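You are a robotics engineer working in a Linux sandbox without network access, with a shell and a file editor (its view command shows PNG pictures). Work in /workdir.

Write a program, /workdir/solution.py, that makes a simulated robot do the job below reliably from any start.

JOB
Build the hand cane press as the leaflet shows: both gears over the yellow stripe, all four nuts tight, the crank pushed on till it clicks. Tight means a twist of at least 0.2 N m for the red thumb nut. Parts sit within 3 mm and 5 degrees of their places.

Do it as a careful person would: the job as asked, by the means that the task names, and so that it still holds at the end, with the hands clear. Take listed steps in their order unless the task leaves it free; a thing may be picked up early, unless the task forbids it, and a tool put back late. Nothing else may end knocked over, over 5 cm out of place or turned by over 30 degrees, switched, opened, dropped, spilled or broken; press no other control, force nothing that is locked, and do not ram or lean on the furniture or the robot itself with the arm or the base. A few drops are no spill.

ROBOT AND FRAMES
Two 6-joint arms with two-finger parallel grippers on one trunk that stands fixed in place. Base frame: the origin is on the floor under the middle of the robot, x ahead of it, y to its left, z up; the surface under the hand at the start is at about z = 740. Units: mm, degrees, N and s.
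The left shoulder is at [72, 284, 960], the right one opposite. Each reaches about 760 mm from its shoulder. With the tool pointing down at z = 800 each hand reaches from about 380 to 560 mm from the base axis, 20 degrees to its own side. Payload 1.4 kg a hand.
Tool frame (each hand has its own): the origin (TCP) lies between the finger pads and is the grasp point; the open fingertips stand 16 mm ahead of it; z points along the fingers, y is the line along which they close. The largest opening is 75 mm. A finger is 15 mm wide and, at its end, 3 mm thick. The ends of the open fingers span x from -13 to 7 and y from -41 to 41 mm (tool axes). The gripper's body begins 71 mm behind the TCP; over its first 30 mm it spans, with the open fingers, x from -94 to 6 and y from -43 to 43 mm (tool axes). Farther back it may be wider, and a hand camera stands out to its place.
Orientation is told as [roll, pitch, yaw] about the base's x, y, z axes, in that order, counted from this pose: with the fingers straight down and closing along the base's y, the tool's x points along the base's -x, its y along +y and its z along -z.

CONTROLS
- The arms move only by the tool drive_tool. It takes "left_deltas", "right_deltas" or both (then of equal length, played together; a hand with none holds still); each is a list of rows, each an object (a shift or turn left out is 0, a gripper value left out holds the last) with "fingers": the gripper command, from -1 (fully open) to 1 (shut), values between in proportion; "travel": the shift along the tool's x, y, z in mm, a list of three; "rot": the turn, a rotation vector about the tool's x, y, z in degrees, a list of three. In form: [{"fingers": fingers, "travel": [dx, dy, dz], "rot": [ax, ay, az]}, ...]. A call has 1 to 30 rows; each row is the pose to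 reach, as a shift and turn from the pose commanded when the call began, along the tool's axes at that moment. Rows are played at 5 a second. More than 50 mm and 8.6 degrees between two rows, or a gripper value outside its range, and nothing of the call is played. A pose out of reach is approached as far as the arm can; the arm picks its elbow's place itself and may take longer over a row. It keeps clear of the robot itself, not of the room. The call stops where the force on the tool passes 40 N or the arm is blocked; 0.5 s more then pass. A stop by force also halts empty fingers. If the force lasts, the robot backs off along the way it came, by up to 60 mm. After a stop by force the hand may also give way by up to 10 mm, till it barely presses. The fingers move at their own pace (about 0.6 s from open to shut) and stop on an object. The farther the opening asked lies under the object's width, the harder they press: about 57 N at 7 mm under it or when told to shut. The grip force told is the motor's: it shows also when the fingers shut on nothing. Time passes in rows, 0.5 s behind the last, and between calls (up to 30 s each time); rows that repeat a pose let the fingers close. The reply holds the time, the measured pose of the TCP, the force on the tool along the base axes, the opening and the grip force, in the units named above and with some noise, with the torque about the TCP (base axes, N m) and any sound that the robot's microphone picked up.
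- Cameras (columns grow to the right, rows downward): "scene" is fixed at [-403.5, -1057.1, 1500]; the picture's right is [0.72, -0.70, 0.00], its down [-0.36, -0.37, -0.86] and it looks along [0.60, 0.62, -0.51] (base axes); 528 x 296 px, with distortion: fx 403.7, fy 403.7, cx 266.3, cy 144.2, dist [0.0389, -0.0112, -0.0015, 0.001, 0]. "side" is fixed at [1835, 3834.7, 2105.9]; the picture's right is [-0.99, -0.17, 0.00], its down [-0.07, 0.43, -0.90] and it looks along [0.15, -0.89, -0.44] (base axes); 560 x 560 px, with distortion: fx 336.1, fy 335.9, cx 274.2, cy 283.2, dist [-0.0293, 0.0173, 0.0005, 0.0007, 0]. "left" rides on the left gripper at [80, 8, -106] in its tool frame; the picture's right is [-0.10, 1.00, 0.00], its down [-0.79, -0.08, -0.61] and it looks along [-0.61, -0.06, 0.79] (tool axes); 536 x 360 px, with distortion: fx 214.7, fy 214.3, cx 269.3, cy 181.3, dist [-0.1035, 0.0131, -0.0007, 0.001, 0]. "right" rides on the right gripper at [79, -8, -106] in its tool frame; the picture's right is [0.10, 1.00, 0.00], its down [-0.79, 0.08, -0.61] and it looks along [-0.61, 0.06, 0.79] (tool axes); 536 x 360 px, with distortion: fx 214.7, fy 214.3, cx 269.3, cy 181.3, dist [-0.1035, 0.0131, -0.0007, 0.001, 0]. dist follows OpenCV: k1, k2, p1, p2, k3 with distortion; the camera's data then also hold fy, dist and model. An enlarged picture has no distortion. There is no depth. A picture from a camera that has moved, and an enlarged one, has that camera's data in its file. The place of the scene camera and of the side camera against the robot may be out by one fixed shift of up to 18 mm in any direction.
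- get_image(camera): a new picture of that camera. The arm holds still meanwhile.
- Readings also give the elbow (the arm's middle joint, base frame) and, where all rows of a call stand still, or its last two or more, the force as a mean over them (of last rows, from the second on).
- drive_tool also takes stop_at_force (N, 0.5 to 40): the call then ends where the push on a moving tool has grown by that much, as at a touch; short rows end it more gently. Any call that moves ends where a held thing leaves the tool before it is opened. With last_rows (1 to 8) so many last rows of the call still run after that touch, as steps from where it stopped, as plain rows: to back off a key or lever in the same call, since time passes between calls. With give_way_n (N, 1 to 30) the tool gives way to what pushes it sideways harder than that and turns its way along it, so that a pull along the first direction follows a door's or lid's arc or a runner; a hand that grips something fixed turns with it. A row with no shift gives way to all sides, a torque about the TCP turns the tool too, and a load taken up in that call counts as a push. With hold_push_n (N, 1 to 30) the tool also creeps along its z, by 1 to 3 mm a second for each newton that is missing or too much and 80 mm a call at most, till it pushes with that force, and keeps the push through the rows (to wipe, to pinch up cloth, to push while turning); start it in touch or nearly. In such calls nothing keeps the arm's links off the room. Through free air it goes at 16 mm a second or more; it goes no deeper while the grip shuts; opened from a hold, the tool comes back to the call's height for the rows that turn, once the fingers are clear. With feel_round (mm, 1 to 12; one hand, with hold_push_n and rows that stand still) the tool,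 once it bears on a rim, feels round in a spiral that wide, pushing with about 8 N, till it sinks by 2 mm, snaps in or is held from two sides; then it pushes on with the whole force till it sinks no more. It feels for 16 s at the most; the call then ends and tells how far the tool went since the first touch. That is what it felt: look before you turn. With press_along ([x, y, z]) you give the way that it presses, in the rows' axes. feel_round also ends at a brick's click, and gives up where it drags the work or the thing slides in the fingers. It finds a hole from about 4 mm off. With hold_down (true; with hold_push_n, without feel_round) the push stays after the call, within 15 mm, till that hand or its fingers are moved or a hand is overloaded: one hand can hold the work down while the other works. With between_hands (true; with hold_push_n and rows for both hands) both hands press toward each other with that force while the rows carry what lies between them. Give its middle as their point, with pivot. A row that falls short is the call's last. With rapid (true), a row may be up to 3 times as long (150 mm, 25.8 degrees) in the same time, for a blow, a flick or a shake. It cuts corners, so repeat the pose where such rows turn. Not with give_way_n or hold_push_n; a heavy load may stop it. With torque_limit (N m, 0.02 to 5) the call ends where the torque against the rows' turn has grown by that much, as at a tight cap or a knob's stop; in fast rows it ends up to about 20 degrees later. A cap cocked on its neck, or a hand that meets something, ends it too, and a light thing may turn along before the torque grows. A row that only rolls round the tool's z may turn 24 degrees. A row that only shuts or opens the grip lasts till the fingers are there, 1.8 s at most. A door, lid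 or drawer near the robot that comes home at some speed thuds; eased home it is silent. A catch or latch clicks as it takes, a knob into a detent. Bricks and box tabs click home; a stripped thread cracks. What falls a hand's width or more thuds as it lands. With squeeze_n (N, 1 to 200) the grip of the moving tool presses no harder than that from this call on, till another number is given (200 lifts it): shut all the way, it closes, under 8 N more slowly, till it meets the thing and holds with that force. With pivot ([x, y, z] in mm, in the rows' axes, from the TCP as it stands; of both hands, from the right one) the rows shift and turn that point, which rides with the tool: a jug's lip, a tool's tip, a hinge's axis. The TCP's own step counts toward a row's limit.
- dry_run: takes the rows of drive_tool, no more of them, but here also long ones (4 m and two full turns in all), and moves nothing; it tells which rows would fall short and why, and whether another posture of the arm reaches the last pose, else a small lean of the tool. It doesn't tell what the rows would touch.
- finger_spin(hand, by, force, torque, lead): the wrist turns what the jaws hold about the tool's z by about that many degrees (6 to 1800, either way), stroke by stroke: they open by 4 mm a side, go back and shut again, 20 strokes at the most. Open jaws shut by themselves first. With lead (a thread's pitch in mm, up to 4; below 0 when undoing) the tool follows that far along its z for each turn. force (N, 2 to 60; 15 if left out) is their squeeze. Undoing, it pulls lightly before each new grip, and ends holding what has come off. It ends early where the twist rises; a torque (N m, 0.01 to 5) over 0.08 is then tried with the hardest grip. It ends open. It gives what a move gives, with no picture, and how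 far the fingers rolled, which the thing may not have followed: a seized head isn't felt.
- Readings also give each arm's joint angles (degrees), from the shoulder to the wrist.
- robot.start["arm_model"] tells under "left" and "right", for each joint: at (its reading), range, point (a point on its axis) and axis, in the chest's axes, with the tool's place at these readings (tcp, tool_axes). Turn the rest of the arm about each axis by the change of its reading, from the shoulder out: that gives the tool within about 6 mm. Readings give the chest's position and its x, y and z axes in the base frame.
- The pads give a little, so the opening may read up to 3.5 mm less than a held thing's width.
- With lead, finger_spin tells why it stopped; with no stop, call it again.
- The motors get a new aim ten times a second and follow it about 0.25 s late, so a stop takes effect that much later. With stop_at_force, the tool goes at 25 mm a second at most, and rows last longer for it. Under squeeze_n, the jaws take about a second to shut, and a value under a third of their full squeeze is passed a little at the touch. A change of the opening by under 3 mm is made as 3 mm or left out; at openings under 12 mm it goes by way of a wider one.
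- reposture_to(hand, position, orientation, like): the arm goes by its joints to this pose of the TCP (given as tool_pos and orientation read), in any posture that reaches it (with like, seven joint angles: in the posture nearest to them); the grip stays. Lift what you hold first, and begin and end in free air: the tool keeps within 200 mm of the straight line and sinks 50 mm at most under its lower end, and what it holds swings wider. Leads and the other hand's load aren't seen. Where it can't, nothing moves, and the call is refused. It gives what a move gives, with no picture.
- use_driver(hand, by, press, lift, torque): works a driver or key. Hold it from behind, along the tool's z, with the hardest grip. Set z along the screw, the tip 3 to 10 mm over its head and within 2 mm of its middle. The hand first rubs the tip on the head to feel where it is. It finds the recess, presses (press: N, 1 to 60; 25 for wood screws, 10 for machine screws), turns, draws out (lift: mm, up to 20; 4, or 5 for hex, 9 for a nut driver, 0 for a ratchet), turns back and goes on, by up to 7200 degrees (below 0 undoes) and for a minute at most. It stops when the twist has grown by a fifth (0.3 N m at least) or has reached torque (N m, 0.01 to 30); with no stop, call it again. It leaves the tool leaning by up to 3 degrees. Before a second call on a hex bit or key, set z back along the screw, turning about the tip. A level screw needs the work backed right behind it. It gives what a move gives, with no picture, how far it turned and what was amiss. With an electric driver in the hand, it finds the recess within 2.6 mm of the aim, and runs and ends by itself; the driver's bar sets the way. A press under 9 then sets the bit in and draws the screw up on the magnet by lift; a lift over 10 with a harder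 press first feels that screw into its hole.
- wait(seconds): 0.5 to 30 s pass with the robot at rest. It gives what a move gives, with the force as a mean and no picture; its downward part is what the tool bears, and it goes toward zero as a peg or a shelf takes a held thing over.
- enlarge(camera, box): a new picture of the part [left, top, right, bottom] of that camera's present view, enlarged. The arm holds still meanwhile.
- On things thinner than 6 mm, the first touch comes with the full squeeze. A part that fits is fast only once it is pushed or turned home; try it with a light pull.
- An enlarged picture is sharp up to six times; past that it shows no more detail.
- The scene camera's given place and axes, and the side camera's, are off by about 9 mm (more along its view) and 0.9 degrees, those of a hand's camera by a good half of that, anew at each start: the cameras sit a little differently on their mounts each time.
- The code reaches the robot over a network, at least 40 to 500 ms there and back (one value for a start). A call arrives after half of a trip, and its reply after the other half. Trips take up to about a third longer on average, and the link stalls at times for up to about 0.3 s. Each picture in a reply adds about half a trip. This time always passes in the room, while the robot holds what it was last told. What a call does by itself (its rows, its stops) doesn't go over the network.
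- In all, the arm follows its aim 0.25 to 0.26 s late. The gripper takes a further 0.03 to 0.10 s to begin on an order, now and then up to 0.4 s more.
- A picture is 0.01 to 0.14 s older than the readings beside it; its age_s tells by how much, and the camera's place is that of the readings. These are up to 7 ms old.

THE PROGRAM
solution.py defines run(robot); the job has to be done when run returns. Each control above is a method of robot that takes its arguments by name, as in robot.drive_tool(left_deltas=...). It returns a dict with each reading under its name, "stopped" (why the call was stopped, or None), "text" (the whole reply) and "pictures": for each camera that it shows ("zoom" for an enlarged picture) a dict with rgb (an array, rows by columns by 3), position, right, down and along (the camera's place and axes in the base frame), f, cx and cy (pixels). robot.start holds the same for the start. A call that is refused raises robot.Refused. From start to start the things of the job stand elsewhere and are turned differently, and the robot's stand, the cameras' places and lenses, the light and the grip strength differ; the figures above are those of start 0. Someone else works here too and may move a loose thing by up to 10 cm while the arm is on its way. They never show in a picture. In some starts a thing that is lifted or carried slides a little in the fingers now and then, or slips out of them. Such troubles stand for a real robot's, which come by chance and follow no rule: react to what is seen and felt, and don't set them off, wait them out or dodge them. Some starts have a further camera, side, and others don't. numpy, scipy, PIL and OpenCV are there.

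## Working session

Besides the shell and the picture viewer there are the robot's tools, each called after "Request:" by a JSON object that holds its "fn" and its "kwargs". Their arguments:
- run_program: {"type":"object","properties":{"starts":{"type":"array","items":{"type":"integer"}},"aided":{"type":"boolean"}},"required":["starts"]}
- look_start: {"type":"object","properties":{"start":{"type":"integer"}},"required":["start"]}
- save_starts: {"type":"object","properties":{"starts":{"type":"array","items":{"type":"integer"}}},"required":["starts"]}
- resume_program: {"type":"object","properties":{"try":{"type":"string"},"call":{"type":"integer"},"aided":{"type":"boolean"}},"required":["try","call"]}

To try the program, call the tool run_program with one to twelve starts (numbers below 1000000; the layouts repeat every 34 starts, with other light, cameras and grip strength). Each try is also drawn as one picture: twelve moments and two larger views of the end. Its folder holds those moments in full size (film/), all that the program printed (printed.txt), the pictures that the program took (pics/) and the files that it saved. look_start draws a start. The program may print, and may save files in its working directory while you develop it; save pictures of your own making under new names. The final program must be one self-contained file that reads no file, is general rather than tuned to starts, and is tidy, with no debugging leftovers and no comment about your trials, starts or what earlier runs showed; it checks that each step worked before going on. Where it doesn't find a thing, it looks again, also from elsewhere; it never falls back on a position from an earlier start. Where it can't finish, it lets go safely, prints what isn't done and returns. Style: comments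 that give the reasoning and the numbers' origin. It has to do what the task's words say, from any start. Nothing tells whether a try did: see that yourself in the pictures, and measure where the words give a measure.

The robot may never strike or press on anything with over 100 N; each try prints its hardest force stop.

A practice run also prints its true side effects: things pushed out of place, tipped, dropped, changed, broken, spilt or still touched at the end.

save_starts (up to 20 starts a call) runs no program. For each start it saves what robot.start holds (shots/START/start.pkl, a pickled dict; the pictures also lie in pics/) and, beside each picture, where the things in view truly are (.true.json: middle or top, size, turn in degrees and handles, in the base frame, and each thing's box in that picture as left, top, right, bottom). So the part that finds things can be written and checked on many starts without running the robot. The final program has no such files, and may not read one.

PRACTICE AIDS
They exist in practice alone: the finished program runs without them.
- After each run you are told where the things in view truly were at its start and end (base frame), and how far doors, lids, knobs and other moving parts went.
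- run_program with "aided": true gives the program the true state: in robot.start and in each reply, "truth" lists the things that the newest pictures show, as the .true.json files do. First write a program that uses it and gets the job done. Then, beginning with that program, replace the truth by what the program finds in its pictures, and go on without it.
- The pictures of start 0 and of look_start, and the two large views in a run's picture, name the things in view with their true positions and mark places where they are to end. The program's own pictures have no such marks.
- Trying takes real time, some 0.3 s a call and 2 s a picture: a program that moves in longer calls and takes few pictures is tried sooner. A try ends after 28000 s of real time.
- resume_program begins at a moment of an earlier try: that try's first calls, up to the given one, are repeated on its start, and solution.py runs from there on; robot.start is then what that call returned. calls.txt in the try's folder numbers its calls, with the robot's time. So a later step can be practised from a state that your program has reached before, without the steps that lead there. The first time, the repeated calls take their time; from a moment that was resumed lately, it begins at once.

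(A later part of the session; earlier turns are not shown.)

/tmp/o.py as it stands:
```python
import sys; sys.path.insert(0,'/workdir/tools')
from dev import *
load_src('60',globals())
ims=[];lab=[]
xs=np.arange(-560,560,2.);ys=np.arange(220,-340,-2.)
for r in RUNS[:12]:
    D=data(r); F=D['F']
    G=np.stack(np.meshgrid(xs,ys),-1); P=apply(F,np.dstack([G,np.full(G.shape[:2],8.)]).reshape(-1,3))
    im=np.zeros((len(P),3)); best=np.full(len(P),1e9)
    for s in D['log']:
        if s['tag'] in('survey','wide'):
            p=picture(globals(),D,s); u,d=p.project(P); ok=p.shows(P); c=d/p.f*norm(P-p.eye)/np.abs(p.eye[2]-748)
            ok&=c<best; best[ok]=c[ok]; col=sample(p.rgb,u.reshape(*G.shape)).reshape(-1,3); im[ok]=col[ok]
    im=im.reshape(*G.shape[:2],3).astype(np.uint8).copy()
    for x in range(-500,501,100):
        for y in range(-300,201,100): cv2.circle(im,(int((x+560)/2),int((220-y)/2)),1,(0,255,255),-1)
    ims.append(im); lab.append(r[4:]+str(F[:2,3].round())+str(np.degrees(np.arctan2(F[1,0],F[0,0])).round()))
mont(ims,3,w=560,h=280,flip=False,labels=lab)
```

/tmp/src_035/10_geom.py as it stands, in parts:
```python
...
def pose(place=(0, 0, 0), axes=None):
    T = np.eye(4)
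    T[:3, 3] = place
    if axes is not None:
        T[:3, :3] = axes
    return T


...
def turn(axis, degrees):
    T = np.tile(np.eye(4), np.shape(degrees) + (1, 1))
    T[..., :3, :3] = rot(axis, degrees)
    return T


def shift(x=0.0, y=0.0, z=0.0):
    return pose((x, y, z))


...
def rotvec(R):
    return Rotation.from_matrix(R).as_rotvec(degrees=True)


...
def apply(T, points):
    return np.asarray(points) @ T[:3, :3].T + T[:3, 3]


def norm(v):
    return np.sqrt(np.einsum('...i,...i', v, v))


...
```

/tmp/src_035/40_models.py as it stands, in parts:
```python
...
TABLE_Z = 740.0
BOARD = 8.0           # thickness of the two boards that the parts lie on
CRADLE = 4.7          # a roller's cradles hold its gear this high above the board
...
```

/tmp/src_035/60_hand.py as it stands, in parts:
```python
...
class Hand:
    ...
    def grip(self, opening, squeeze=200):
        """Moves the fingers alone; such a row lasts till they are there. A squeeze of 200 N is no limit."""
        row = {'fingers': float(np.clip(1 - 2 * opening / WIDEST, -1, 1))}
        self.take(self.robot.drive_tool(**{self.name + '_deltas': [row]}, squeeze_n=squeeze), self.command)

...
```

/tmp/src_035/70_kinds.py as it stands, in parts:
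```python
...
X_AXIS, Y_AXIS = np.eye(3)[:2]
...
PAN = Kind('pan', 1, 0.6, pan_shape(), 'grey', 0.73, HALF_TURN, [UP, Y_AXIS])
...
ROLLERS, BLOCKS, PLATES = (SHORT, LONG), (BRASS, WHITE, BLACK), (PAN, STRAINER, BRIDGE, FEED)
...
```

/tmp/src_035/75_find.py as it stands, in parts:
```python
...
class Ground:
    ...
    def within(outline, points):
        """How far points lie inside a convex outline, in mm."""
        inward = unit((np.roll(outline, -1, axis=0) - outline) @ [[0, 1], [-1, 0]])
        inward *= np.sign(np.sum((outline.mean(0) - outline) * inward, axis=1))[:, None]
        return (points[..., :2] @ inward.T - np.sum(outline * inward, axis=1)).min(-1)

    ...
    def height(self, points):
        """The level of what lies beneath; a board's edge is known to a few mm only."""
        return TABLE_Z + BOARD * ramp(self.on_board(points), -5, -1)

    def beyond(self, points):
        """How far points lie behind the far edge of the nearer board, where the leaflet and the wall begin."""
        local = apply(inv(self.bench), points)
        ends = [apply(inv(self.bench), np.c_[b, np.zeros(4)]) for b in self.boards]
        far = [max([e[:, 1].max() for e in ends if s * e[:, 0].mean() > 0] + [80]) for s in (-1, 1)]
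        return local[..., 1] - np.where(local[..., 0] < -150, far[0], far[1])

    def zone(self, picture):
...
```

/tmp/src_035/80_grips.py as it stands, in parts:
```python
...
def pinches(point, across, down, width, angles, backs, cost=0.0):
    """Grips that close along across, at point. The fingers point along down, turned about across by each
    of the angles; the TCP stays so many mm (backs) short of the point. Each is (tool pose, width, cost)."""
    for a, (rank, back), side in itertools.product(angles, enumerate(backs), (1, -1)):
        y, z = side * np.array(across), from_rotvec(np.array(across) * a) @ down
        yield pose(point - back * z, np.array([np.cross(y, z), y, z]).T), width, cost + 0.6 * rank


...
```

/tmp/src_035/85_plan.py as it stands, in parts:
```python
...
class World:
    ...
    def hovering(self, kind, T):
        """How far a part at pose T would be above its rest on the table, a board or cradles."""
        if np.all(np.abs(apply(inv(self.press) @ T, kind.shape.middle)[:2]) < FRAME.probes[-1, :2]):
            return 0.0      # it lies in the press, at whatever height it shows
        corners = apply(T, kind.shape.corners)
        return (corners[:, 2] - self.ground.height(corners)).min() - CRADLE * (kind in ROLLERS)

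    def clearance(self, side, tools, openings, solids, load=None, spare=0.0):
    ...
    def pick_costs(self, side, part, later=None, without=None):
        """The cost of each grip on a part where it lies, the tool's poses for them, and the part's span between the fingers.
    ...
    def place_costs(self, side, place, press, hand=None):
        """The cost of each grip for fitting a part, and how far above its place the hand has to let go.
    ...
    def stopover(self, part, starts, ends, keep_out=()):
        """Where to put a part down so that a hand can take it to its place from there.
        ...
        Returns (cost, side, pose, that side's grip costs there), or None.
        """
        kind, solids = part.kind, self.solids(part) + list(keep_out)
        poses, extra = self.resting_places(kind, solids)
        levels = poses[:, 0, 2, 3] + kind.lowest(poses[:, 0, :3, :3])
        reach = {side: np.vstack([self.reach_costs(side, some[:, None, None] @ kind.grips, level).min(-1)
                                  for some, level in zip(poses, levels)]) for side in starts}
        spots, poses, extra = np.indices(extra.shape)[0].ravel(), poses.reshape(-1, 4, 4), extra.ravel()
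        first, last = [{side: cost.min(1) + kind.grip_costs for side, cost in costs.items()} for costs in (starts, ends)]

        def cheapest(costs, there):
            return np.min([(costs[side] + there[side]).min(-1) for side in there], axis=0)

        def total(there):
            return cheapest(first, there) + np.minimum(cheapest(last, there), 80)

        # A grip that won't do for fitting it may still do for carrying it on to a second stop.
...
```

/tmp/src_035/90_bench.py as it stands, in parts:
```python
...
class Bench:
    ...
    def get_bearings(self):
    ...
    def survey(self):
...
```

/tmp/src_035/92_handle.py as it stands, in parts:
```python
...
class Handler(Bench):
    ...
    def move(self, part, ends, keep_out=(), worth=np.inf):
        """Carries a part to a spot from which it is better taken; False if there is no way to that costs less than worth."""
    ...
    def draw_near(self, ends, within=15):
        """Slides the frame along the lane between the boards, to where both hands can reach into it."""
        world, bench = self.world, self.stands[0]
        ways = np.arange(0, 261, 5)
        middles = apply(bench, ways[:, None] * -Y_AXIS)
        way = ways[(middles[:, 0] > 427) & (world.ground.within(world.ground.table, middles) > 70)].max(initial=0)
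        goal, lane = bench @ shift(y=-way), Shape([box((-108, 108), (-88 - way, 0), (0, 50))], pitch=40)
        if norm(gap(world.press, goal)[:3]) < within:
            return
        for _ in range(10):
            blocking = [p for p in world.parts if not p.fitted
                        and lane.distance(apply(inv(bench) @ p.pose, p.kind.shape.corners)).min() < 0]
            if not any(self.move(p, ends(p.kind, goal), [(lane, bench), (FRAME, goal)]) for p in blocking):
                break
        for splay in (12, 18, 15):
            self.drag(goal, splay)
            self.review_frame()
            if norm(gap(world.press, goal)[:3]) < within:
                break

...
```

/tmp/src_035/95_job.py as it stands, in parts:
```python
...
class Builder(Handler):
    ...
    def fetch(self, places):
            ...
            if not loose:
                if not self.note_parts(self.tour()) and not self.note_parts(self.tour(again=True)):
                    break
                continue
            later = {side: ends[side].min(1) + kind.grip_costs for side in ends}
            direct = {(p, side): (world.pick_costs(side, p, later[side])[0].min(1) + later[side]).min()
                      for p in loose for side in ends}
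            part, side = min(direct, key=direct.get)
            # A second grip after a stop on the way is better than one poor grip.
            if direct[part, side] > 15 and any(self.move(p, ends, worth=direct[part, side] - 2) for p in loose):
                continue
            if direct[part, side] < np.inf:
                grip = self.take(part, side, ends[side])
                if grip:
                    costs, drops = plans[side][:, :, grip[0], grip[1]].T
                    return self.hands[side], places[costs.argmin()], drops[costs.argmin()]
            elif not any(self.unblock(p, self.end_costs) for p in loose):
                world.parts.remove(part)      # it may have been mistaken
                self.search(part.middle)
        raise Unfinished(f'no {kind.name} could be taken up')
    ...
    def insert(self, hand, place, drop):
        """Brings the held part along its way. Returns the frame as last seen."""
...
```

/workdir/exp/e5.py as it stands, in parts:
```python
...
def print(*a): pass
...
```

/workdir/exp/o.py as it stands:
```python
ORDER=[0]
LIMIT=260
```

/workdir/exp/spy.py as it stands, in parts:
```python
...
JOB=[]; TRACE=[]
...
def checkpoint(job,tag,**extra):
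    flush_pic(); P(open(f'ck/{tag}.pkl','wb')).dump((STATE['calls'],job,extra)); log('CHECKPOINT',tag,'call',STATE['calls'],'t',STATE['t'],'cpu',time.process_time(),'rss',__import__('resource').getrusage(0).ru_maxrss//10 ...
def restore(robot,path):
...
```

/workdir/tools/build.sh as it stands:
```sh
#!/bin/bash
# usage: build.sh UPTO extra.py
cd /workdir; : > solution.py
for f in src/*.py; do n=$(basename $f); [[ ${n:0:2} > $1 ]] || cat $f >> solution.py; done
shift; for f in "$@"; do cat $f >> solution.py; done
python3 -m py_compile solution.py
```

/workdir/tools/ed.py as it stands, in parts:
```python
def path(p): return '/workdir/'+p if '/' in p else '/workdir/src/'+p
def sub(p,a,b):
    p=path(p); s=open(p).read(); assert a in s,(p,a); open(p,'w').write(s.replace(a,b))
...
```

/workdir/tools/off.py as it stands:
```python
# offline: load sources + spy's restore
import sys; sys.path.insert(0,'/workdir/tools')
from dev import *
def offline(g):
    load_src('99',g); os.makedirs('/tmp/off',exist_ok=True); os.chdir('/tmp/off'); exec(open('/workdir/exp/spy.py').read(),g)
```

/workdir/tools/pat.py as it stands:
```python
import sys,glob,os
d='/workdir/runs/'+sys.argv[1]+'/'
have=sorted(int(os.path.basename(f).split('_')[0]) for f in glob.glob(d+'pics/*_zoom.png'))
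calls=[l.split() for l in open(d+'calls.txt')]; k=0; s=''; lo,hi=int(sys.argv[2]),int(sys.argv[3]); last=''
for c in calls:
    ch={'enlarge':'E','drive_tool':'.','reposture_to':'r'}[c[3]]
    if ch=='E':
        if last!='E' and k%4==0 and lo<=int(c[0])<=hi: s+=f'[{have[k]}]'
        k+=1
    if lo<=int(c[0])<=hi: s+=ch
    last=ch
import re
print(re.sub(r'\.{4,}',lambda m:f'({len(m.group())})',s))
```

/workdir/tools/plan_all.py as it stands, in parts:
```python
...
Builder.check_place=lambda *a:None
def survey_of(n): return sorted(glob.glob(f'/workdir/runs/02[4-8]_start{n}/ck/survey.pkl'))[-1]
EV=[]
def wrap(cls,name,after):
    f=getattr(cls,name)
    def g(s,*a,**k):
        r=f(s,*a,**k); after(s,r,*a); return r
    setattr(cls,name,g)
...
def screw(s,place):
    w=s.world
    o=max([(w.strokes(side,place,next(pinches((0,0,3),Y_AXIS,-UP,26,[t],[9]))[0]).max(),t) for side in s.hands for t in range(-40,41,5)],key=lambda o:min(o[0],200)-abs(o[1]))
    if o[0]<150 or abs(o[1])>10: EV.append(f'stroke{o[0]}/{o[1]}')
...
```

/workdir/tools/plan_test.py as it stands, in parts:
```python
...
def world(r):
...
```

View /workdir/view/a.png

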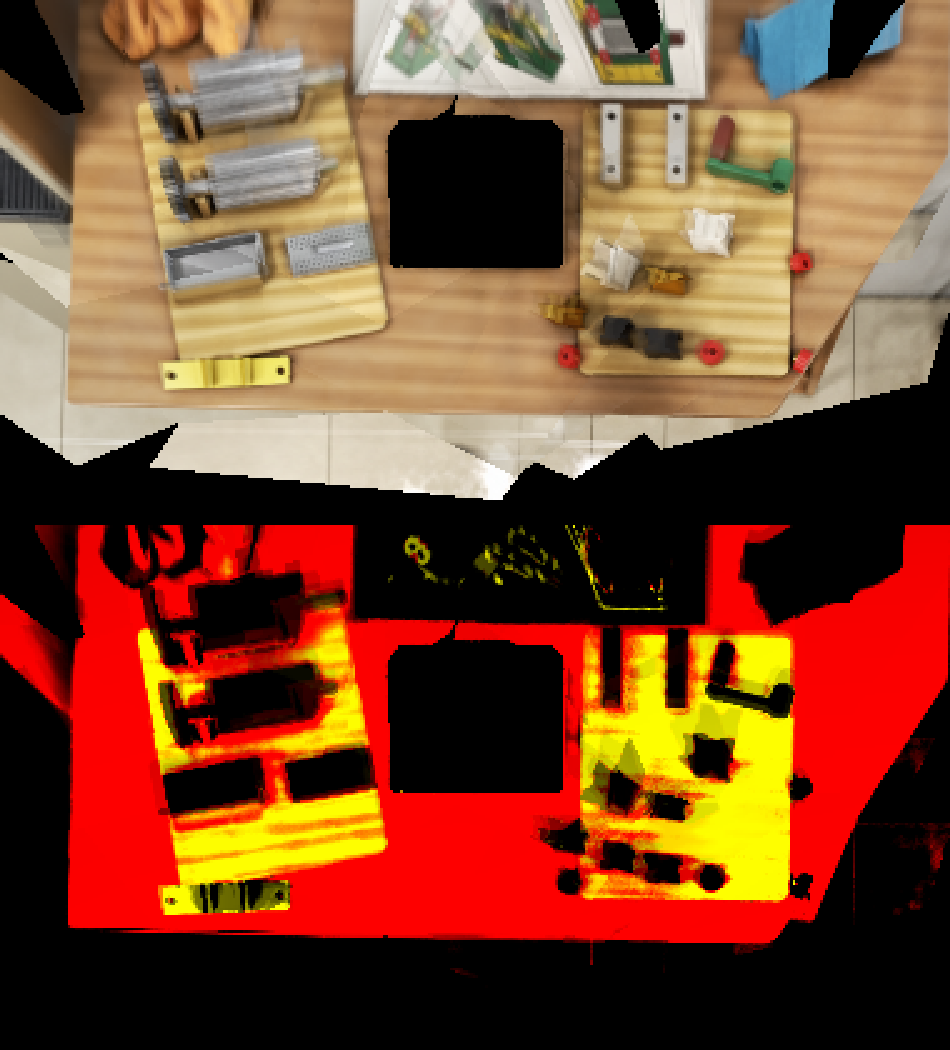

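```bash
cd /workdir && cat > /tmp/s83.py <<'E'
import sys; sys.path.insert(0,'/workdir/tools')
from off import *
offline(globals())
job=restore(None,'/workdir/runs/036_start83/ck/near.pkl'); w=job.world
print(w.press[:3,3], job.stands[0][:3,3])
P0=w.press.copy(); pan=[p for p in w.parts if p.kind is PAN][0]; pose0=pan.pose.copy()
for dx in (0,5,10,15,20):
    w.press=shift(x=dx)@P0; pan.pose=pose0
    places=job.steps[0]
    plans={s:np.array([w.place_costs(s,pl,w.press) for pl in places]) for s in job.hands}
    ends={s:p[:,0].min(0) for s,p in plans.items()}
    later={s:ends[s].min(1)+PAN.grip_costs for s in ends}
    print(dx,'later',{s:(round(v.min(),1),int((v<np.inf).sum())) for s,v in later.items()})
    for it in range(3):
        direct={s:(w.pick_costs(s,pan,later[s])[0].min(1)+later[s]).min() for s in ends}
        st=w.stopover(pan,{s:w.pick_costs(s,pan)[0] for s in ends},ends)
        print('  direct',direct,'stop',st and (round(st[0],1),st[1],apply(st[2],PAN.shape.middle).round(),rotvec(st[2][:3,:3]).round()))
        if not st or st[0]>min(direct.values())-2 or min(direct.values())<=15: break
        pan.pose=st[2]
E
python3 /tmp/s83.py; sed -n 176,268p runs/036_start83/log.txt | cut -c1-170 | grep -v "fit \[" | head -90
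```

```text
[461.6  -8.7 740. ] [647.  -9. 740.]
0 later {1: (np.float64(5.2), 4), -1: (np.float64(3.6), 4)}
  direct {1: np.float64(5.151238200791552), -1: np.float64(inf)} stop (np.float64(8.7), 1, array([452., 426., 753.]), array([ 0., -0.,  0.]))
5 later {1: (np.float64(6.2), 2), -1: (np.float64(4.0), 4)}
  direct {1: np.float64(6.150592216644774), -1: np.float64(inf)} stop (np.float64(9.7), 1, array([452., 426., 753.]), array([ 0., -0.,  0.]))
10 later {1: (np.float64(inf), 0), -1: (np.float64(4.7), 4)}
  direct {1: np.float64(inf), -1: np.float64(inf)} stop (np.float64(84.2), 1, array([662.,  50., 753.]), array([  0.,   0., 162.]))
  direct {1: np.float64(inf), -1: np.float64(inf)} stop (np.float64(84.6), 1, array([662.,  50., 753.]), array([  0.,   0., 162.]))
  direct {1: np.float64(inf), -1: np.float64(inf)} stop (np.float64(84.6), 1, array([662.,  50., 753.]), array([  0.,   0., 162.]))
15 later {1: (np.float64(inf), 0), -1: (np.float64(5.5), 4)}
  direct {1: np.float64(inf), -1: np.float64(inf)} stop (np.float64(83.6), 1, array([542., 441., 753.]), array([ 0., -0., 18.]))
  direct {1: np.float64(inf), -1: np.float64(inf)} stop (np.float64(84.0), 1, array([677.,  80., 753.]), array([  0.,   0., 144.]))
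  direct {1: np.float64(inf), -1: np.float64(inf)} stop (np.float64(84.3), 1, array([677.,  80., 753.]), array([  0.,   0., 144.]))
20 later {1: (np.float64(inf), 0), -1: (np.float64(inf), 0)}
  direct {1: np.float64(inf), -1: np.float64(inf)} stop (np.float64(85.3), 1, array([677.,  50., 753.]), array([  0.,   0., 162.]))
  direct {1: np.float64(inf), -1: np.float64(inf)} stop (np.float64(87.2), 1, array([677.,  50., 753.]), array([  0.,   0., 162.]))
  direct {1: np.float64(inf), -1: np.float64(inf)} stop (np.float64(87.2), 1, array([677.,  50., 753.]), array([  0.,   0., 162.]))
  82       both [584.7  56.2 803.5] lag[11.3 -0.6  1.1 -1.2 -1.9  3.9] F[12.5 -9.2 -2.8] [583.7 -73.  804.8] lag[11.2  1.1  1.4  1.3 -2.  -4.1] F[15.6 11.2 -4.8]
  83       both [575.1  55.6 804.7] lag[20.3 -1.   2.4 -1.5 -4.4  4.2] F[ 15.2 -10.8  -6.4] [576.  -72.2 806. ] lag[22.1  2.   2.6  1.6 -5.  -4.3] F[ 18.4  12.6 -10. ]
  84       both [557.2  55.  804. ] lag[22.4 -1.4  1.6 -1.6 -4.9  3.8] F[14.2 -9.8 -9.3] [555.7 -72.2 805.2] lag[22.9  2.2  1.8  1.8 -5.  -4.1] F[ 16.3  11.7 -10.9]
  85       both [540.3  54.2 803.8] lag[21.9 -2.3  1.4 -1.5 -4.7  3.7] F[ 17.2 -12.  -12.9] [538.4 -71.6 804.7] lag[21.5  2.9  1.2  1.6 -4.7 -3.8] F[ 15.9  12.  -11.8]
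  86       both [526.6  53.9 804.1] lag[21.6 -2.7  1.8 -1.6 -4.7  3.3] F[ 19.5 -13.8 -14.1] [524.2 -71.2 804.8] lag[20.1  3.2  1.4  1.5 -4.2 -3.6] F[ 14.9  10.7 -10.2]
  87       both [514.4  53.4 803.9] lag[21.6 -3.3  1.5 -1.6 -4.5  3.3] F[ 16.5 -11.6 -13.4] [512.4 -72.  804.9] lag[19.8  2.2  1.5  1.5 -3.9 -3.4] F[13.7 11.4 -3.9]
  88       both [502.4  53.6 804. ] lag[21.8 -3.5  1.6 -1.7 -4.5  3.2] F[ 16.  -12.1 -11.8] [500.7 -70.7 804.9] lag[19.5  3.   1.4  1.6 -3.7 -3.3] F[13.3 11.7 -3.5]
  89       both [490.1  54.1 804. ] lag[21.5 -3.   1.7 -1.7 -4.3  3.1] F[ 15.7 -10.8 -11.3] [488.5 -70.3 805.1] lag[18.8  3.5  1.6  1.5 -3.5 -3.2] F[13.2 11.6 -4. ]
  90       both [478.7  53.8 804. ] lag[21.8 -3.1  1.6 -1.6 -3.9  3.3] F[ 15.3 -11.4  -5.4] [478.  -70.4 804.9] lag[19.7  3.5  1.4  1.6 -3.5 -3.2] F[14.2 10.  -4.8]
  91       both [466.2  53.7 804.2] lag[21.3 -3.2  1.9 -1.7 -3.9  3.3] F[ 18.5 -12.8  -8.4] [465.8 -70.5 805.3] lag[19.6  3.5  1.8  1.6 -3.6 -3.1] F[15.8 12.2 -6.2]
  92       both [453.9  54.  804.1] lag[20.7 -3.   1.7 -1.7 -3.6  3.1] F[13.1 -9.9 -4.5] [453.2 -70.6 805.4] lag[19.   3.4  1.9  1.6 -3.5 -3. ] F[14.1 11.5 -3.9]
  93       both [441.9  53.8 804. ] lag[20.1 -3.   1.7 -1.7 -3.7  3. ] F[ 14.8 -11.1  -5.8] [440.9 -70.9 805.4] lag[18.2  3.1  1.9  1.6 -3.3 -2.9] F[13.8 10.6 -6.3]
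  94       both [431.1  53.7 804. ] lag[20.6 -3.3  1.6 -1.6 -3.3  2.9] F[12.8 -9.6 -5.5] [429.7 -70.9 805.6] lag[18.3  3.   2.1  1.6 -3.2 -2.9] F[13.6 10.8 -4.9]
  95       both [419.3  53.8 804.2] lag[20.8 -3.4  1.9 -1.7 -3.4  2.7] F[ 15.  -10.6  -7.3] [417.7 -71.  805.7] lag[18.   2.7  2.3  1.5 -3.1 -3. ] F[12.5 11.  -4.3]
  96       both [405.8  54.  804.5] lag[19.3 -3.4  2.1 -1.7 -3.2  2.6] F[ 15.5 -11.3  -8.3] [404.6 -71.  806. ] lag[16.5  2.6  2.5  1.6 -2.7 -2.8] F[10.9 10.8 -3.5]
  97       both [396.1  54.  804.5] lag[20.6 -3.5  2.1 -1.7 -3.3  2.9] F[ 14.1 -10.   -6.4] [395.2 -70.8 805.8] lag[18.   2.5  2.4  1.5 -2.8 -2.9] F[11.9  9.4 -3.8]
  98       both [396.8  55.8 803.6] lag[ 0.8  1.8 -0.9  0.2 -0.1  0.4] F[ 1.3 -2.1  0.3] [396.  -72.5 805.2] lag[ 0.8 -1.7 -0.6 -0.1 -0.  -0.5] F[ 2.2  0.7 -0.1]
  98     pull -> None
  99     both [397.   56.2 803.4] lag[ 0.2  0.4 -0.1 -0.  -0.1 -0. ] F[-0.6  0.7 -1.2] [396.2 -73.3 805. ] lag[ 0.2 -0.8 -0.2 -0.1 -0.  -0.2] F[-1.3 -0.1  0.2]
 100     both [354.3  64.2 859.6] lag[ 1.   0.3 -3.4  0.7  0.3 -0.2] F[ 1.2  0.2 -3.6] [354.2 -80.3 863.5] lag[ 1.6  1.  -1.2 -0.1 -0.2  0.2] F[ 2.8  1.7 -3.1]
 100   drag -> None
 100   review_frame
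 100     view_frame left 20 50 0
 101       right arch [-20.  -8.  92.  78.   0.   0.] miss [-0.8 -1.7  1.6  0.   0.1 -0.1] dq [-0.44, 0.15, -0.53, 0.45, -0.12, -0.37]
 102       left arch [-44.4  22.3  70.9  70.4  -7.3 -23.3] miss [-1.  -1.  -0.1 -0.1 -0.  -0. ] dq [-0.19, -0.06, 0.1, -0.07, -0.02, -0.19]
 103     view_frame -> True
 103     view_frame left 60 45 0
 104       left arch [-28.1  16.6  81.7  61.9  11.9  29.8] miss [-0.4 -0.9 -2.3  0.1  0.  -0.2] dq [-0.19, 0.03, 0.48, -0.44, -0.09, 0.03]
 105     view_frame -> True
 105     view_frame right 20 50 0
 106       left arch [20. -8. 92. 78.  0.  0.] miss [-2.9 -0.7 -0.8 -0.   0.3  0. ] dq [0.06, -0.44, 0.54, 0.16, -0.03, 0.05]
 107       right arch [42.  20.1 71.9 71.2  6.7 21. ] miss [ 0.4  2.1  0.7 -0.1 -0.2 -0. ] dq [0.28, 0.38, -0.68, 0.24, 0.25, 0.23]
 108     view_frame -> True
 108     view_frame right 60 45 0
 109       right arch [ 25.3  12.8  84.6  63.3 -12.9 -32.6] miss [-0.8 -0.3  0.5  0.   0.1  0.3] dq [-0.03, -0.07, -0.05, 0.26, -0.14, -0.26]
 110     view_frame -> True
 110   review_frame -> None
 110   drag T[456.5  -9.2 740. ] 18
 111     left arch [-42.9  10.8 141.  -19.2 -18.6 -16.4] miss [-1.4  1.9 -4.2  0.6  0.4  0.3] dq [-0.08, 0.56, 0.14, 0.03, -0.36, -0.13]
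 113     left glide [408.3  55.4 803.1] miss [ 0.3 -0.5 -0.4  0.   0.3 -0.2] F [-4.7  2.8  3.2] open 42.00
 113     left settle [408.3  55.4 803.1] miss [ 0.3 -0.5 -0.4  0.   0.3 -0.2] F [-4.7  2.8  3.2] open 42.00
 114     right arch [ 40.7   8.8 143.8 -20.2  17.4  15.2] miss [-1.9 -1.  -0.  -0.2  0.2 -0.3] dq [0.23, -0.33, 0.11, 0.65, 0.43, 0.35]
 116     right glide [406.9 -73.2 803.8] miss [-0.3  0.7 -0.4 -0.1  0.1  0.4] F [-6.  -1.6  2.8] open 41.60
 116     right settle [406.9 -73.2 803.8] miss [-0.3  0.7 -0.4 -0.1  0.1  0.4] F [-6.  -1.6  2.8] open 41.60
 117     left grip 0 -> 22.30 57.2 moved [ 1.4  3.3 -1.5 -0.9  0.1  3.2]
 118     right grip 0 -> 22.30 57.1 moved [ 0.9 -1.9 -0.7  1.3  0.4 -3.2]
 118     pull (left,right) T[456.5  -9.2 740. ]
 119       both [408.2  57.1 801.8] lag[ 5.9 -0.9  0.6 -1.  -0.6  2.9] F[ 3.9 -6.3  0.1] [405.9 -73.5 803.9] lag[ 5.8  1.1  1.1  1.1 -0.4 -2.9] F[ 7.9 10.3  0.2]
 120       both [404.9  55.6 802.6] lag[13.7 -2.   1.4 -1.3 -1.9  4. ] F[ 10.7 -10.5  -2. ] [402.3 -72.  804.1] lag[13.1  2.8  1.3  1.4 -1.6 -3.5] F[10.8 11.4 -2.5]
 121       both [402.1  55.3 802.8] lag[16.9 -2.2  1.6 -1.5 -2.5  4.4] F[ 10.6 -11.4  -1.9] [399.  -71.2 804.3] lag[15.5  3.9  1.5  1.7 -2.1 -3.7] F[12.3 12.7 -5.4]
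 122       both [399.4  55.2 802.9] lag[18.7 -1.9  1.7 -1.4 -2.7  4.5] F[ 12.  -12.2  -3. ] [395.9 -71.  804.5] lag[16.2  4.5  1.7  1.6 -2.3 -3.7] F[14.3 14.5 -8.4]
 123       both [397.5  55.1 803.4] lag[19.5 -1.6  2.2 -1.5 -2.8  4.6] F[ 15.  -14.3  -8.3] [394.1 -71.4 804.6] lag[16.4  4.5  1.8  1.7 -2.5 -3.8] F[12.7 12.7 -6.5]
 124       both [399.2  57.5 802.2] lag[ 1.7  2.4 -1.2 -0.1 -0.5  1.9] F[ 1.1 -5.1  0.6] [395.4 -73.4 803.5] lag[ 1.3 -2.1 -1.1 -0.  -0.3 -1.6] F[0.4 4.3 0. ]
 124     pull -> None
 125     both [398.9  57.3 802.3] lag[-0.3 -0.2  0.1  0.1 -0.   0.4] F[ 0.3 -0.7  1.2] [395.3 -73.5 803.4] lag[-0.1 -0.1 -0.1 -0.  -0.1 -0.2] F[-1.1  0.1  1.4]
 126     both [359.6  65.  862.1] lag[ 4.  -2.1 -0.   0.2 -0.1 -0.4] F[ 5.6 -3.7 -2.7] [355.7 -82.2 862.6] lag[ 3.4  2.  -0.6  0.1 -0.3  0.2] F[ 5.   1.9 -3. ]
 126   drag -> None
 126   review_frame
 126     view_frame left 20 50 0
 127       right arch [-20.  -8.  92.  78.   0.   0.] miss [-1.5  0.8  3.5 -0.1  0.1 -0. ] dq [0.18, -0.01, -0.84, 0.92, 0.22, 0.13]
 128       left arch [-44.2  22.6  70.4  70.5  -7.3 -23.1] miss [-1.1 -0.1 -3.8 -0.1  0.5 -0.1] dq [0.08, -0.02, 0.87, -0.54, 0.47, 0.04]
 129     view_frame -> True
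 129     view_frame left 60 45 0
 130       left arch [-28.8  14.4  84.5  61.1  11.7  29.2] miss [-0.6 -0.1 -1.  -0.   0.2 -0.2] dq [-0.02, 0.01, 0.2, -0.04, 0.14, 0.16]
 131     view_frame -> True
 131     view_frame right 20 50 0
 132       left arch [20. -8. 92. 78.  0.  0.] miss [-2.  -1.8 -1.3  0.1  0.3 -0.1] dq [-0.39, -0.39, 0.6, 0.04, -0.29, -0.23]
 133       right arch [43.1 18.4 74.3 70.7  7.  22.1] miss [-0.3  0.3  0.3 -0.1  0.2 -0.1] dq [0.05, 0.28, -0.48, 0.46, 0.0, 0.17]
 134     view_frame -> True
 134     view_frame right 60 45 0
 135       right arch [ 26.   10.8  87.1  62.7 -12.6 -31.9] miss [-0.6 -1.8 -0.3  0.2  0.2  0.2] dq [-0.36, -0.12, 0.19, 0.18, -0.44, -0.49]
 136     view_frame -> True
 136   review_frame -> None
 136 draw_near -> None
 136 CHECKPOINT near call 136 t 188.90 cpu 21.35 rss 566 16:42:41
```

```bash
cd /workdir && cat > /tmp/goal.py <<'E'
import sys; sys.path.insert(0,'/workdir/tools')
from off import *
offline(globals())
for f in sorted(glob.glob('/workdir/runs/*/ck/survey.pkl')):
    n=int(f.split('start')[1].split('/')[0])
    if int(f.split('runs/')[1][:3])<24: continue
    job=restore(None,f); w=job.world; bench=job.stands[0]; ways=np.arange(0,261,5); m=apply(bench,ways[:,None]*-Y_AXIS); wi=w.ground.within(w.ground.table,m)
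    out=[]
    for lim in (70,55):
        way=ways[(m[:,0]>427)&(wi>lim)].max(initial=0); out.append(round(m[way//5,0]))
    try: j2=restore(None,f.replace('survey','near')); got=round(j2.world.press[0,3]); wi2=round(float(w.ground.within(w.ground.table,j2.world.press[:3,3])))
    except Exception: got=wi2=None
    print(n%34,f.split('/')[3],'start',bench[:2,3].round(),'goal',out,'got',got,'within',wi2)
E
python3 /tmp/goal.py | sort -n; grep -n "def frame_shape" -A28 src/40_models.py
```

```text
0 027_start0 start [ 527. -334.] goal [428, 428] got None within None
0 030_start34 start [ 526. -334.] goal [427, 427] got 427 within 158
1 024_start1 start [618.  33.] goal [428, 428] got 450 within 98
1 029_start35 start [619.  32.] goal [429, 429] got 438 within 85
2 024_start2 start [611.  87.] goal [431, 431] got 611 within 237
2 029_start36 start [611.  89.] goal [431, 431] got 437 within 93
3 024_start3 start [602. 132.] goal [432, 432] got 602 within 237
3 029_start37 start [602. 132.] goal [432, 432] got 437 within 87
4 024_start4 start [612.  26.] goal [427, 427] got 439 within 91
4 029_start38 start [612.  28.] goal [432, 432] got 444 within 96
5 024_start5 start [606.  44.] goal [431, 431] got 440 within 95
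5 029_start39 start [604.  49.] goal [429, 429] got 442 within 101
6 026_start6 start [600. 117.] goal [430, 430] got 438 within 104
7 026_start7 start [544.  25.] goal [429, 429] got 436 within 148
7 034_start75 start [542.  22.] goal [427, 427] got 435 within 148
8 026_start8 start [614.  40.] goal [429, 429] got 446 within 99
9 024_start9 start [603.  54.] goal [428, 428] got 435 within 99
9 029_start43 start [604.  53.] goal [429, 429] got 438 within 101
10 024_start10 start [547.  81.] goal [427, 427] got 547 within 237
10 029_start44 start [545.  81.] goal [430, 430] got 438 within 137
11 026_start11 start [484. 194.] goal [429, 429] got 433 within 199
12 024_start12 start [559.   4.] goal [429, 429] got 437 within 145
12 029_start46 start [560.   5.] goal [430, 430] got 436 within 142
13 026_start13 start [570.  43.] goal [430, 430] got 437 within 134
14 026_start14 start [620.  -2.] goal [430, 430] got 452 within 97
15 026_start15 start [652.  -1.] goal [457, 442] got 479 within 94
15 036_start83 start [647. -10.] goal [457, 442] got 462 within 79
16 026_start16 start [566. 106.] goal [431, 431] got 440 within 140
17 024_start17 start [619. -23.] goal [429, 429] got 445 within 92
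17 029_start51 start [620. -24.] goal [430, 430] got 440 within 87
18 026_start18 start [610.  36.] goal [430, 430] got 438 within 95
19 026_start19 start [601.  53.] goal [431, 431] got 444 within 110
20 027_start20 start [548. 141.] goal [428, 428] got None within None
20 030_start54 start [548. 143.] goal [428, 428] got 436 within 146
20 036_start88 start [549. 140.] goal [429, 429] got 434 within 144
21 024_start21 start [500. 202.] goal [430, 430] got 501 within 237
21 029_start55 start [499. 202.] goal [429, 429] got 433 within 200
22 027_start22 start [578.  81.] goal [428, 428] got None within None
22 030_start56 start [579.  83.] goal [429, 429] got 437 within 144
23 027_start23 start [570.  34.] goal [430, 430] got None within None
23 030_start57 start [568.  29.] goal [428, 428] got 435 within 142
24 027_start24 start [550.  99.] goal [430, 430] got None within None
24 030_start58 start [550. 101.] goal [430, 430] got 435 within 154
24 034_start58 start [550. 101.] goal [430, 430] got 437 within 155
25 027_start25 start [587. 141.] goal [427, 427] got None within None
25 030_start59 start [587. 142.] goal [432, 432] got 441 within 138
26 027_start26 start [573.  21.] goal [428, 428] got None within None
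26 030_start60 start [573.  19.] goal [428, 428] got 434 within 130
27 028_start27 start [542. 119.] goal [428, 428] got None within None
27 030_start61 start [543. 119.] goal [429, 429] got 434 within 173
28 028_start28 start [555. 189.] goal [430, 430] got None within None
28 030_start62 start [556. 186.] goal [431, 431] got 439 within 150
29 028_start29 start [562. 137.] goal [432, 432] got None within None
29 030_start63 start [562. 136.] goal [432, 432] got 443 within 154
30 028_start30 start [601.  90.] goal [431, 431] got None within None
30 034_start64 start [602.  92.] goal [432, 432] got 440 within 105
31 028_start31 start [616.   2.] goal [431, 431] got None within None
31 034_start65 start [616.   4.] goal [431, 431] got 439 within 99
32 028_start32 start [600.  32.] goal [430, 430] got None within None
32 034_start66 start [601.  30.] goal [431, 431] got 440 within 106
33 028_start33 start [554. 101.] goal [429, 429] got None within None
33 034_start67 start [551. 104.] goal [431, 431] got 439 within 152
20:def frame_shape():
21-    x = (CHEEK_X - 7.7, CHEEK_X + 7.7)
22-    post = prism('x', x, [(16.3, WALL_TOP), (41.7, WALL_TOP), (41.7, POST_TOP), (20.3, POST_TOP), (16.3, POST_TOP - 4)])
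23-    stud = lathe('z', [(POST_TOP, 3.7), (STUD_TOP - 0.7, 3.7), (STUD_TOP, 3.2)], (CHEEK_X, STUD_Y), 16)
24-    pin = lathe('z', [(PIER_TOP, 3.7), (PIN_TOP - 3.9, 3.7), (PIN_TOP, 2)], (CHEEK_X, PIN_Y), 16)
25-    wall = prism('x', x, [(-71.9, FLOOR_TOP), (72.4, FLOOR_TOP), (57.8, WALL_TOP), (-71.9, WALL_TOP)])
26-    pier = box(x, (-71.9, -41.7), (WALL_TOP, PIER_TOP))
27-    gusset = prism('x', x, [(41.7, WALL_TOP), (57.8, WALL_TOP), (41.7, 88.9)])
28-    cheek = mirrored([post, stud], 'y') + [pin, wall, pier, gusset]
29-    rails = mirrored([box((-30.4, 30.4), (28.2, 34), (FLOOR_TOP, 16.8))], 'y')
30-    stripe = prism('z', [FLOOR_TOP], [(-96.2, -75), (-77.6, -75), (-77.6, 75), (-96.2, 75)])
31-    shape = Shape(mirrored(cheek, 'x') + rails + [box((-99.3, 99.3), (-77.5, 77.5), (2.3, FLOOR_TOP))], [(stripe, UP)], 3.0)
32-    x, y, z = shape.points.T
33-    shape.plain = (z < np.where(y < -50, PIER_TOP, POST_TOP) + 0.1) & (x > -75)      # not steel, not the stripe
34-    return shape
35-
36-
37-def block_shape(half, saddle_up, saddle_down):
38-    """A web between the posts with a flange on each face, and half-round saddles for the shafts."""
39-    a = np.radians([0, 22.5, 45, 67.5, 90])
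40-    ys, depths = [*(7.5 * np.sin(a)), 15.3], [*(7.5 * np.cos(a)), 0]
41-    slices = [prism('x', (-12.6, 12.6), [(ys[k], z) for k in (i, i + 1) for z in
42-                                        (half - saddle_up * depths[k], saddle_down * depths[k] - half)])
43-              for i in range(5)]
44-    return Shape(mirrored(slices + mirrored([box((8.7, 12.6), (15.3, 19.9), (-half, half))], 'x'), 'y'), pitch=1.0)
45-
46-
47-def bridge_shape():
48-    """Its long edges say nothing of where it ends, so the holes get many samples."""
```

```bash
cd /workdir && cat tools/ed.py && python3 - <<'E'
import sys; sys.path.insert(0,'tools')
from ed import *
import os; os.chdir('/workdir')
sub('src/75_find.py','''        """How far points lie behind the far edge of the nearer board, where the leaflet and the wall begin."""
''','''        """How far points lie behind the far edge of the nearer board, where the leaflet and the wall begin.

        Parts may hide that edge. The leaflet stands behind the frame, so there is room up to the frame's back,
        and beside the leaflet for a roller more.
        """
''')
sub('src/75_find.py','''+ [80]) for s in (-1, 1)]''','''+ [least]) for s, least in ((-1, 125), (1, 80))]''')
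sub('src/85_plan.py','''        return (corners[:, 2] - self.ground.height(corners)).min() - CRADLE * (kind in ROLLERS)
''','''        return (corners[:, 2] - (TABLE_Z + BOARD + CRADLE if kind in ROLLERS else self.ground.height(corners))).min()
''')
sub('src/85_plan.py','''        first, last = [{side''','''        # To put it down just as it lies would gain nothing.
        alike = np.einsum('ijk,ljk->il', poses[:, :3, :3], (part.pose @ kind.twins)[:, :3, :3]).max(1) > 2.95
        extra[alike & (norm(poses[:, :3, 3] - part.pose[:3, 3]) < 20)] = np.inf
        first, last = [{side''')
sub('src/92_handle.py','''        way = ways[(middles[:, 0] > 427) & (world.ground.within(world.ground.table, middles) > 70)].max(initial=0)
''','''        # It stops some 10 mm short of the goal, and then nine tenths of its depth or more stand on the table.
        way = ways[(middles[:, 0] > 427) & (world.ground.within(world.ground.table, middles) > 52)].max(initial=0)
''')
sub('src/95_job.py','''        for _ in range(10):
            loose =''','''        for n in range(12):
            loose =''')
sub('src/95_job.py','''            # A second grip after a stop on the way is better than one poor grip.
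            if direct[part, side] > 15 and any(self.move(p, ends, worth=direct[part, side] - 2) for p in loose):
                continue
''','''            # A second grip after a stop on the way is better than one poor grip, unless such stops haven't helped.
            poor = direct[part, side] > 15 if n < 4 else direct[part, side] == np.inf
            if poor and any(self.move(p, ends, worth=direct[part, side] - 2) for p in loose):
                continue
''')
E
git diff --stat 2>/dev/null; diff -r src /tmp/src_035 | head -60; python3 /tmp/s88.py | tail -1; awk 'length>130' src/*.py
```

```text
def path(p): return '/workdir/'+p if '/' in p else '/workdir/src/'+p
def sub(p,a,b):
    p=path(p); s=open(p).read(); assert a in s,(p,a); open(p,'w').write(s.replace(a,b))
def between(p,a,b,new):
    p=path(p); s=open(p).read(); i=s.index(a); j=s.index(b,i) if b else len(s); open(p,'w').write(s[:i]+new+s[j:])
diff -r src/75_find.py /tmp/src_035/75_find.py
203,207c203
<         """How far points lie behind the far edge of the nearer board, where the leaflet and the wall begin.
< 
<         Parts may hide that edge. The leaflet stands behind the frame, so there is room up to the frame's back,
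<         and beside the leaflet for a roller more.
<         """
---
>         """How far points lie behind the far edge of the nearer board, where the leaflet and the wall begin."""
210c206
<         far = [max([e[:, 1].max() for e in ends if s * e[:, 0].mean() > 0] + [least]) for s, least in ((-1, 125), (1, 80))]
---
>         far = [max([e[:, 1].max() for e in ends if s * e[:, 0].mean() > 0] + [80]) for s in (-1, 1)]
diff -r src/85_plan.py /tmp/src_035/85_plan.py
48c48
<         return (corners[:, 2] - (TABLE_Z + BOARD + CRADLE if kind in ROLLERS else self.ground.height(corners))).min()
---
>         return (corners[:, 2] - self.ground.height(corners)).min() - CRADLE * (kind in ROLLERS)
200,202d199
<         # To put it down just as it lies would gain nothing.
<         alike = np.einsum('ijk,ljk->il', poses[:, :3, :3], (part.pose @ kind.twins)[:, :3, :3]).max(1) > 2.95
<         extra[alike & (norm(poses[:, :3, 3] - part.pose[:3, 3]) < 20)] = np.inf
diff -r src/92_handle.py /tmp/src_035/92_handle.py
213,214c213
<         # It stops some 10 mm short of the goal, and then nine tenths of its depth or more stand on the table.
<         way = ways[(middles[:, 0] > 427) & (world.ground.within(world.ground.table, middles) > 52)].max(initial=0)
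---
>         way = ways[(middles[:, 0] > 427) & (world.ground.within(world.ground.table, middles) > 70)].max(initial=0)
diff -r src/95_job.py /tmp/src_035/95_job.py
67c67
<         for n in range(12):
---
>         for _ in range(10):
77,79c77,78
<             # A second grip after a stop on the way is better than one poor grip, unless such stops haven't helped.
<             poor = direct[part, side] > 15 if n < 4 else direct[part, side] == np.inf
<             if poor and any(self.move(p, ends, worth=direct[part, side] - 2) for p in loose):
---
>             # A second grip after a stop on the way is better than one poor grip.
>             if direct[part, side] > 15 and any(self.move(p, ends, worth=direct[part, side] - 2) for p in loose):
[('short roller', [542.0, 409.0, 779.0]), ('long roller', [629.0, 417.0, 778.0])] 17
```

```bash
cd /workdir && python3 - <<'E'
s=open('tools/plan_all.py').read()
s=s.replace("def survey_of(n): return sorted(glob.glob(f'/workdir/runs/02[4-8]_start{n}/ck/survey.pkl'))[-1]",
"""def survey_of(n):
    if '_' in n: return f'/workdir/runs/{n}/ck/survey.pkl'
    return [f for f in sorted(glob.glob('/workdir/runs/*/ck/survey.pkl')) if int(f.split('start')[1].split('/')[0])%34==int(n)][-1]
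SHORTFALL=[float(v) for v in os.environ.get('SF','14,0,0').split(',')]
def drag(s,goal,splay): s.world.press=goal@shift(x=SHORTFALL[1],y=SHORTFALL[0])@turn('z',SHORTFALL[2])
Handler.drag=drag""")
s=s.replace("pinches((0,0,3)","pinches((0,0,2)")
open('tools/plan_all.py','w').write(s)
E
(SF=14,0,0 nohup python3 tools/plan_all.py $(seq 0 33) > /tmp/pa1.txt 2>&1 &) ; 
cat > exp/r5.py <<'E'
@guarded
def run(robot):
    job=Builder(robot); JOB[:]=[job]
    job.get_bearings(); job.survey(); checkpoint(job,'survey')
    print(len(job.world.parts))
E
printf 'LIMIT=400\n' > exp/o.py && tools/build.sh 99 exp/spy.py exp/o.py exp/r5.py
```

```text
(no output)
```

```bash
cd /workdir && for s in 99 100 101 109 84 85 86 87; do echo $s; cat runs/035_start$s/printed.txt; python3 tools/pat.py 035_start$s 1000 2000 | tail -c 260; done
```

```text
99
EE.E.[1067]E(6)E(4)E.EE.EE(12)EE..EE...EE(6)EE(16)EE(20)EE(17)EE(5)EE(5)EE...rr..EE(7)EE..rr..EE...rr(7)E(4)[1236]E.EE..EE(10)EE..E(4)[1264]E.EE..EE.EE(8)EE(10)EE(20)
100
EE(7)[1162]EE...rr..EE...rr(9)[1187]E(4)E.EE.[1197]EE(13)EE.[1216]EE(5)EE(5)[1230]EE(14)EE(18)[1267]EE(4)EE(4)[1279]EE(5)EE(5)[1293]EE(5)EE(5)[1308]EE(6)EE..rr..[1324]EE(7)EE..rr..[1341]EE...rr(5)E(4)E.[1360]EE..EE(9)[1376]EE..E(4)E.[1387]E(6)E(6)E.EE..EE(22)
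101
E(5)E.[1279]EE.EE(15)[1299]EE.EE...[1307]EE(4)EE(14)[1330]EE(16)EE(8)[1358]EE(4)EE..rr..[1373]EE...rr(15)E(6)E.[1404]EE..EE(7)[1417]EE..E(4)E.[1428]EE..EE(7)[1441]EE..EE..[1449]EE(6)EE(7)[1467]EE(6)EE(7)[1484]EE..EE(6)[1496]EE.EE(6)[1507]EE..EE(7)[1520]EE(18)
109
..EE.EE...EE(5)EE(14)EE(17)EE(12)EE(4)EE(4)EE(5)EE(5)EE..rr..EE...rr(5)E(4)E.EE..EE(7)EE..EE(8)EE..E(5)E.EE..EE(20)
84
(5)[1069]E.E(7)E(4)E.[1087]EE.EE(10)[1102]EE.EE...[1110]EE(4)EE(15)[1133]EE(9)EE(5)[1152]EE(6)EE(5)[1167]EE..rr..EE(7)[1185]EE(5)EE(5)[1199]EE..rr..EE...rr(10)[1224]E(4)E.EE..[1235]EE(9)EE..[1251]E(7)E.EE..[1265]EE(20)
85
)EE(4)EE(4)EE(4)EE(4)EE(4)EE(4)EE(4)EE(4)EE(4)EE(4)EE(4)EE(4)EE(4)EE(4)EE(8)EE.EE...EE(4)EE.EE(5)EE(4)EE(4)EE(4)EE(4)EE(4)EE..rr..EE(5)EE(12)EE..rr..EE(7)EE(4)EE(4)EE(4)EE(4)EE(4)EE(4)EE(4)EE(4)EE..rr..EE...rr(5)E(5)[1486]E.EE..EE(9)EE..E(4)[1513]E.EE..EE(19)
86
.[1063]EE(6)EE(14)[1088]EE(18)EE(17)[1128]EE(4)EE(4)[1140]EE(6)EE...rr..[1157]EE...rr(12)E(4)E.[1184]EE..EE(9)[1199]EE..E(4)E.[1210]E(6)E(6)E.EE..EE(12)EE(8)EE(19)
87
...EE(4)EE(14)EE(16)EE(8)EE(4)EE(4)EE(4)EE..rr..EE(7)EE..rr..EE...rr(6)E(4)[1182]E.EE..EE(9)EE..E(4)[1208]E..E(6)E(6)E.[1228]EE..EE(21)
```

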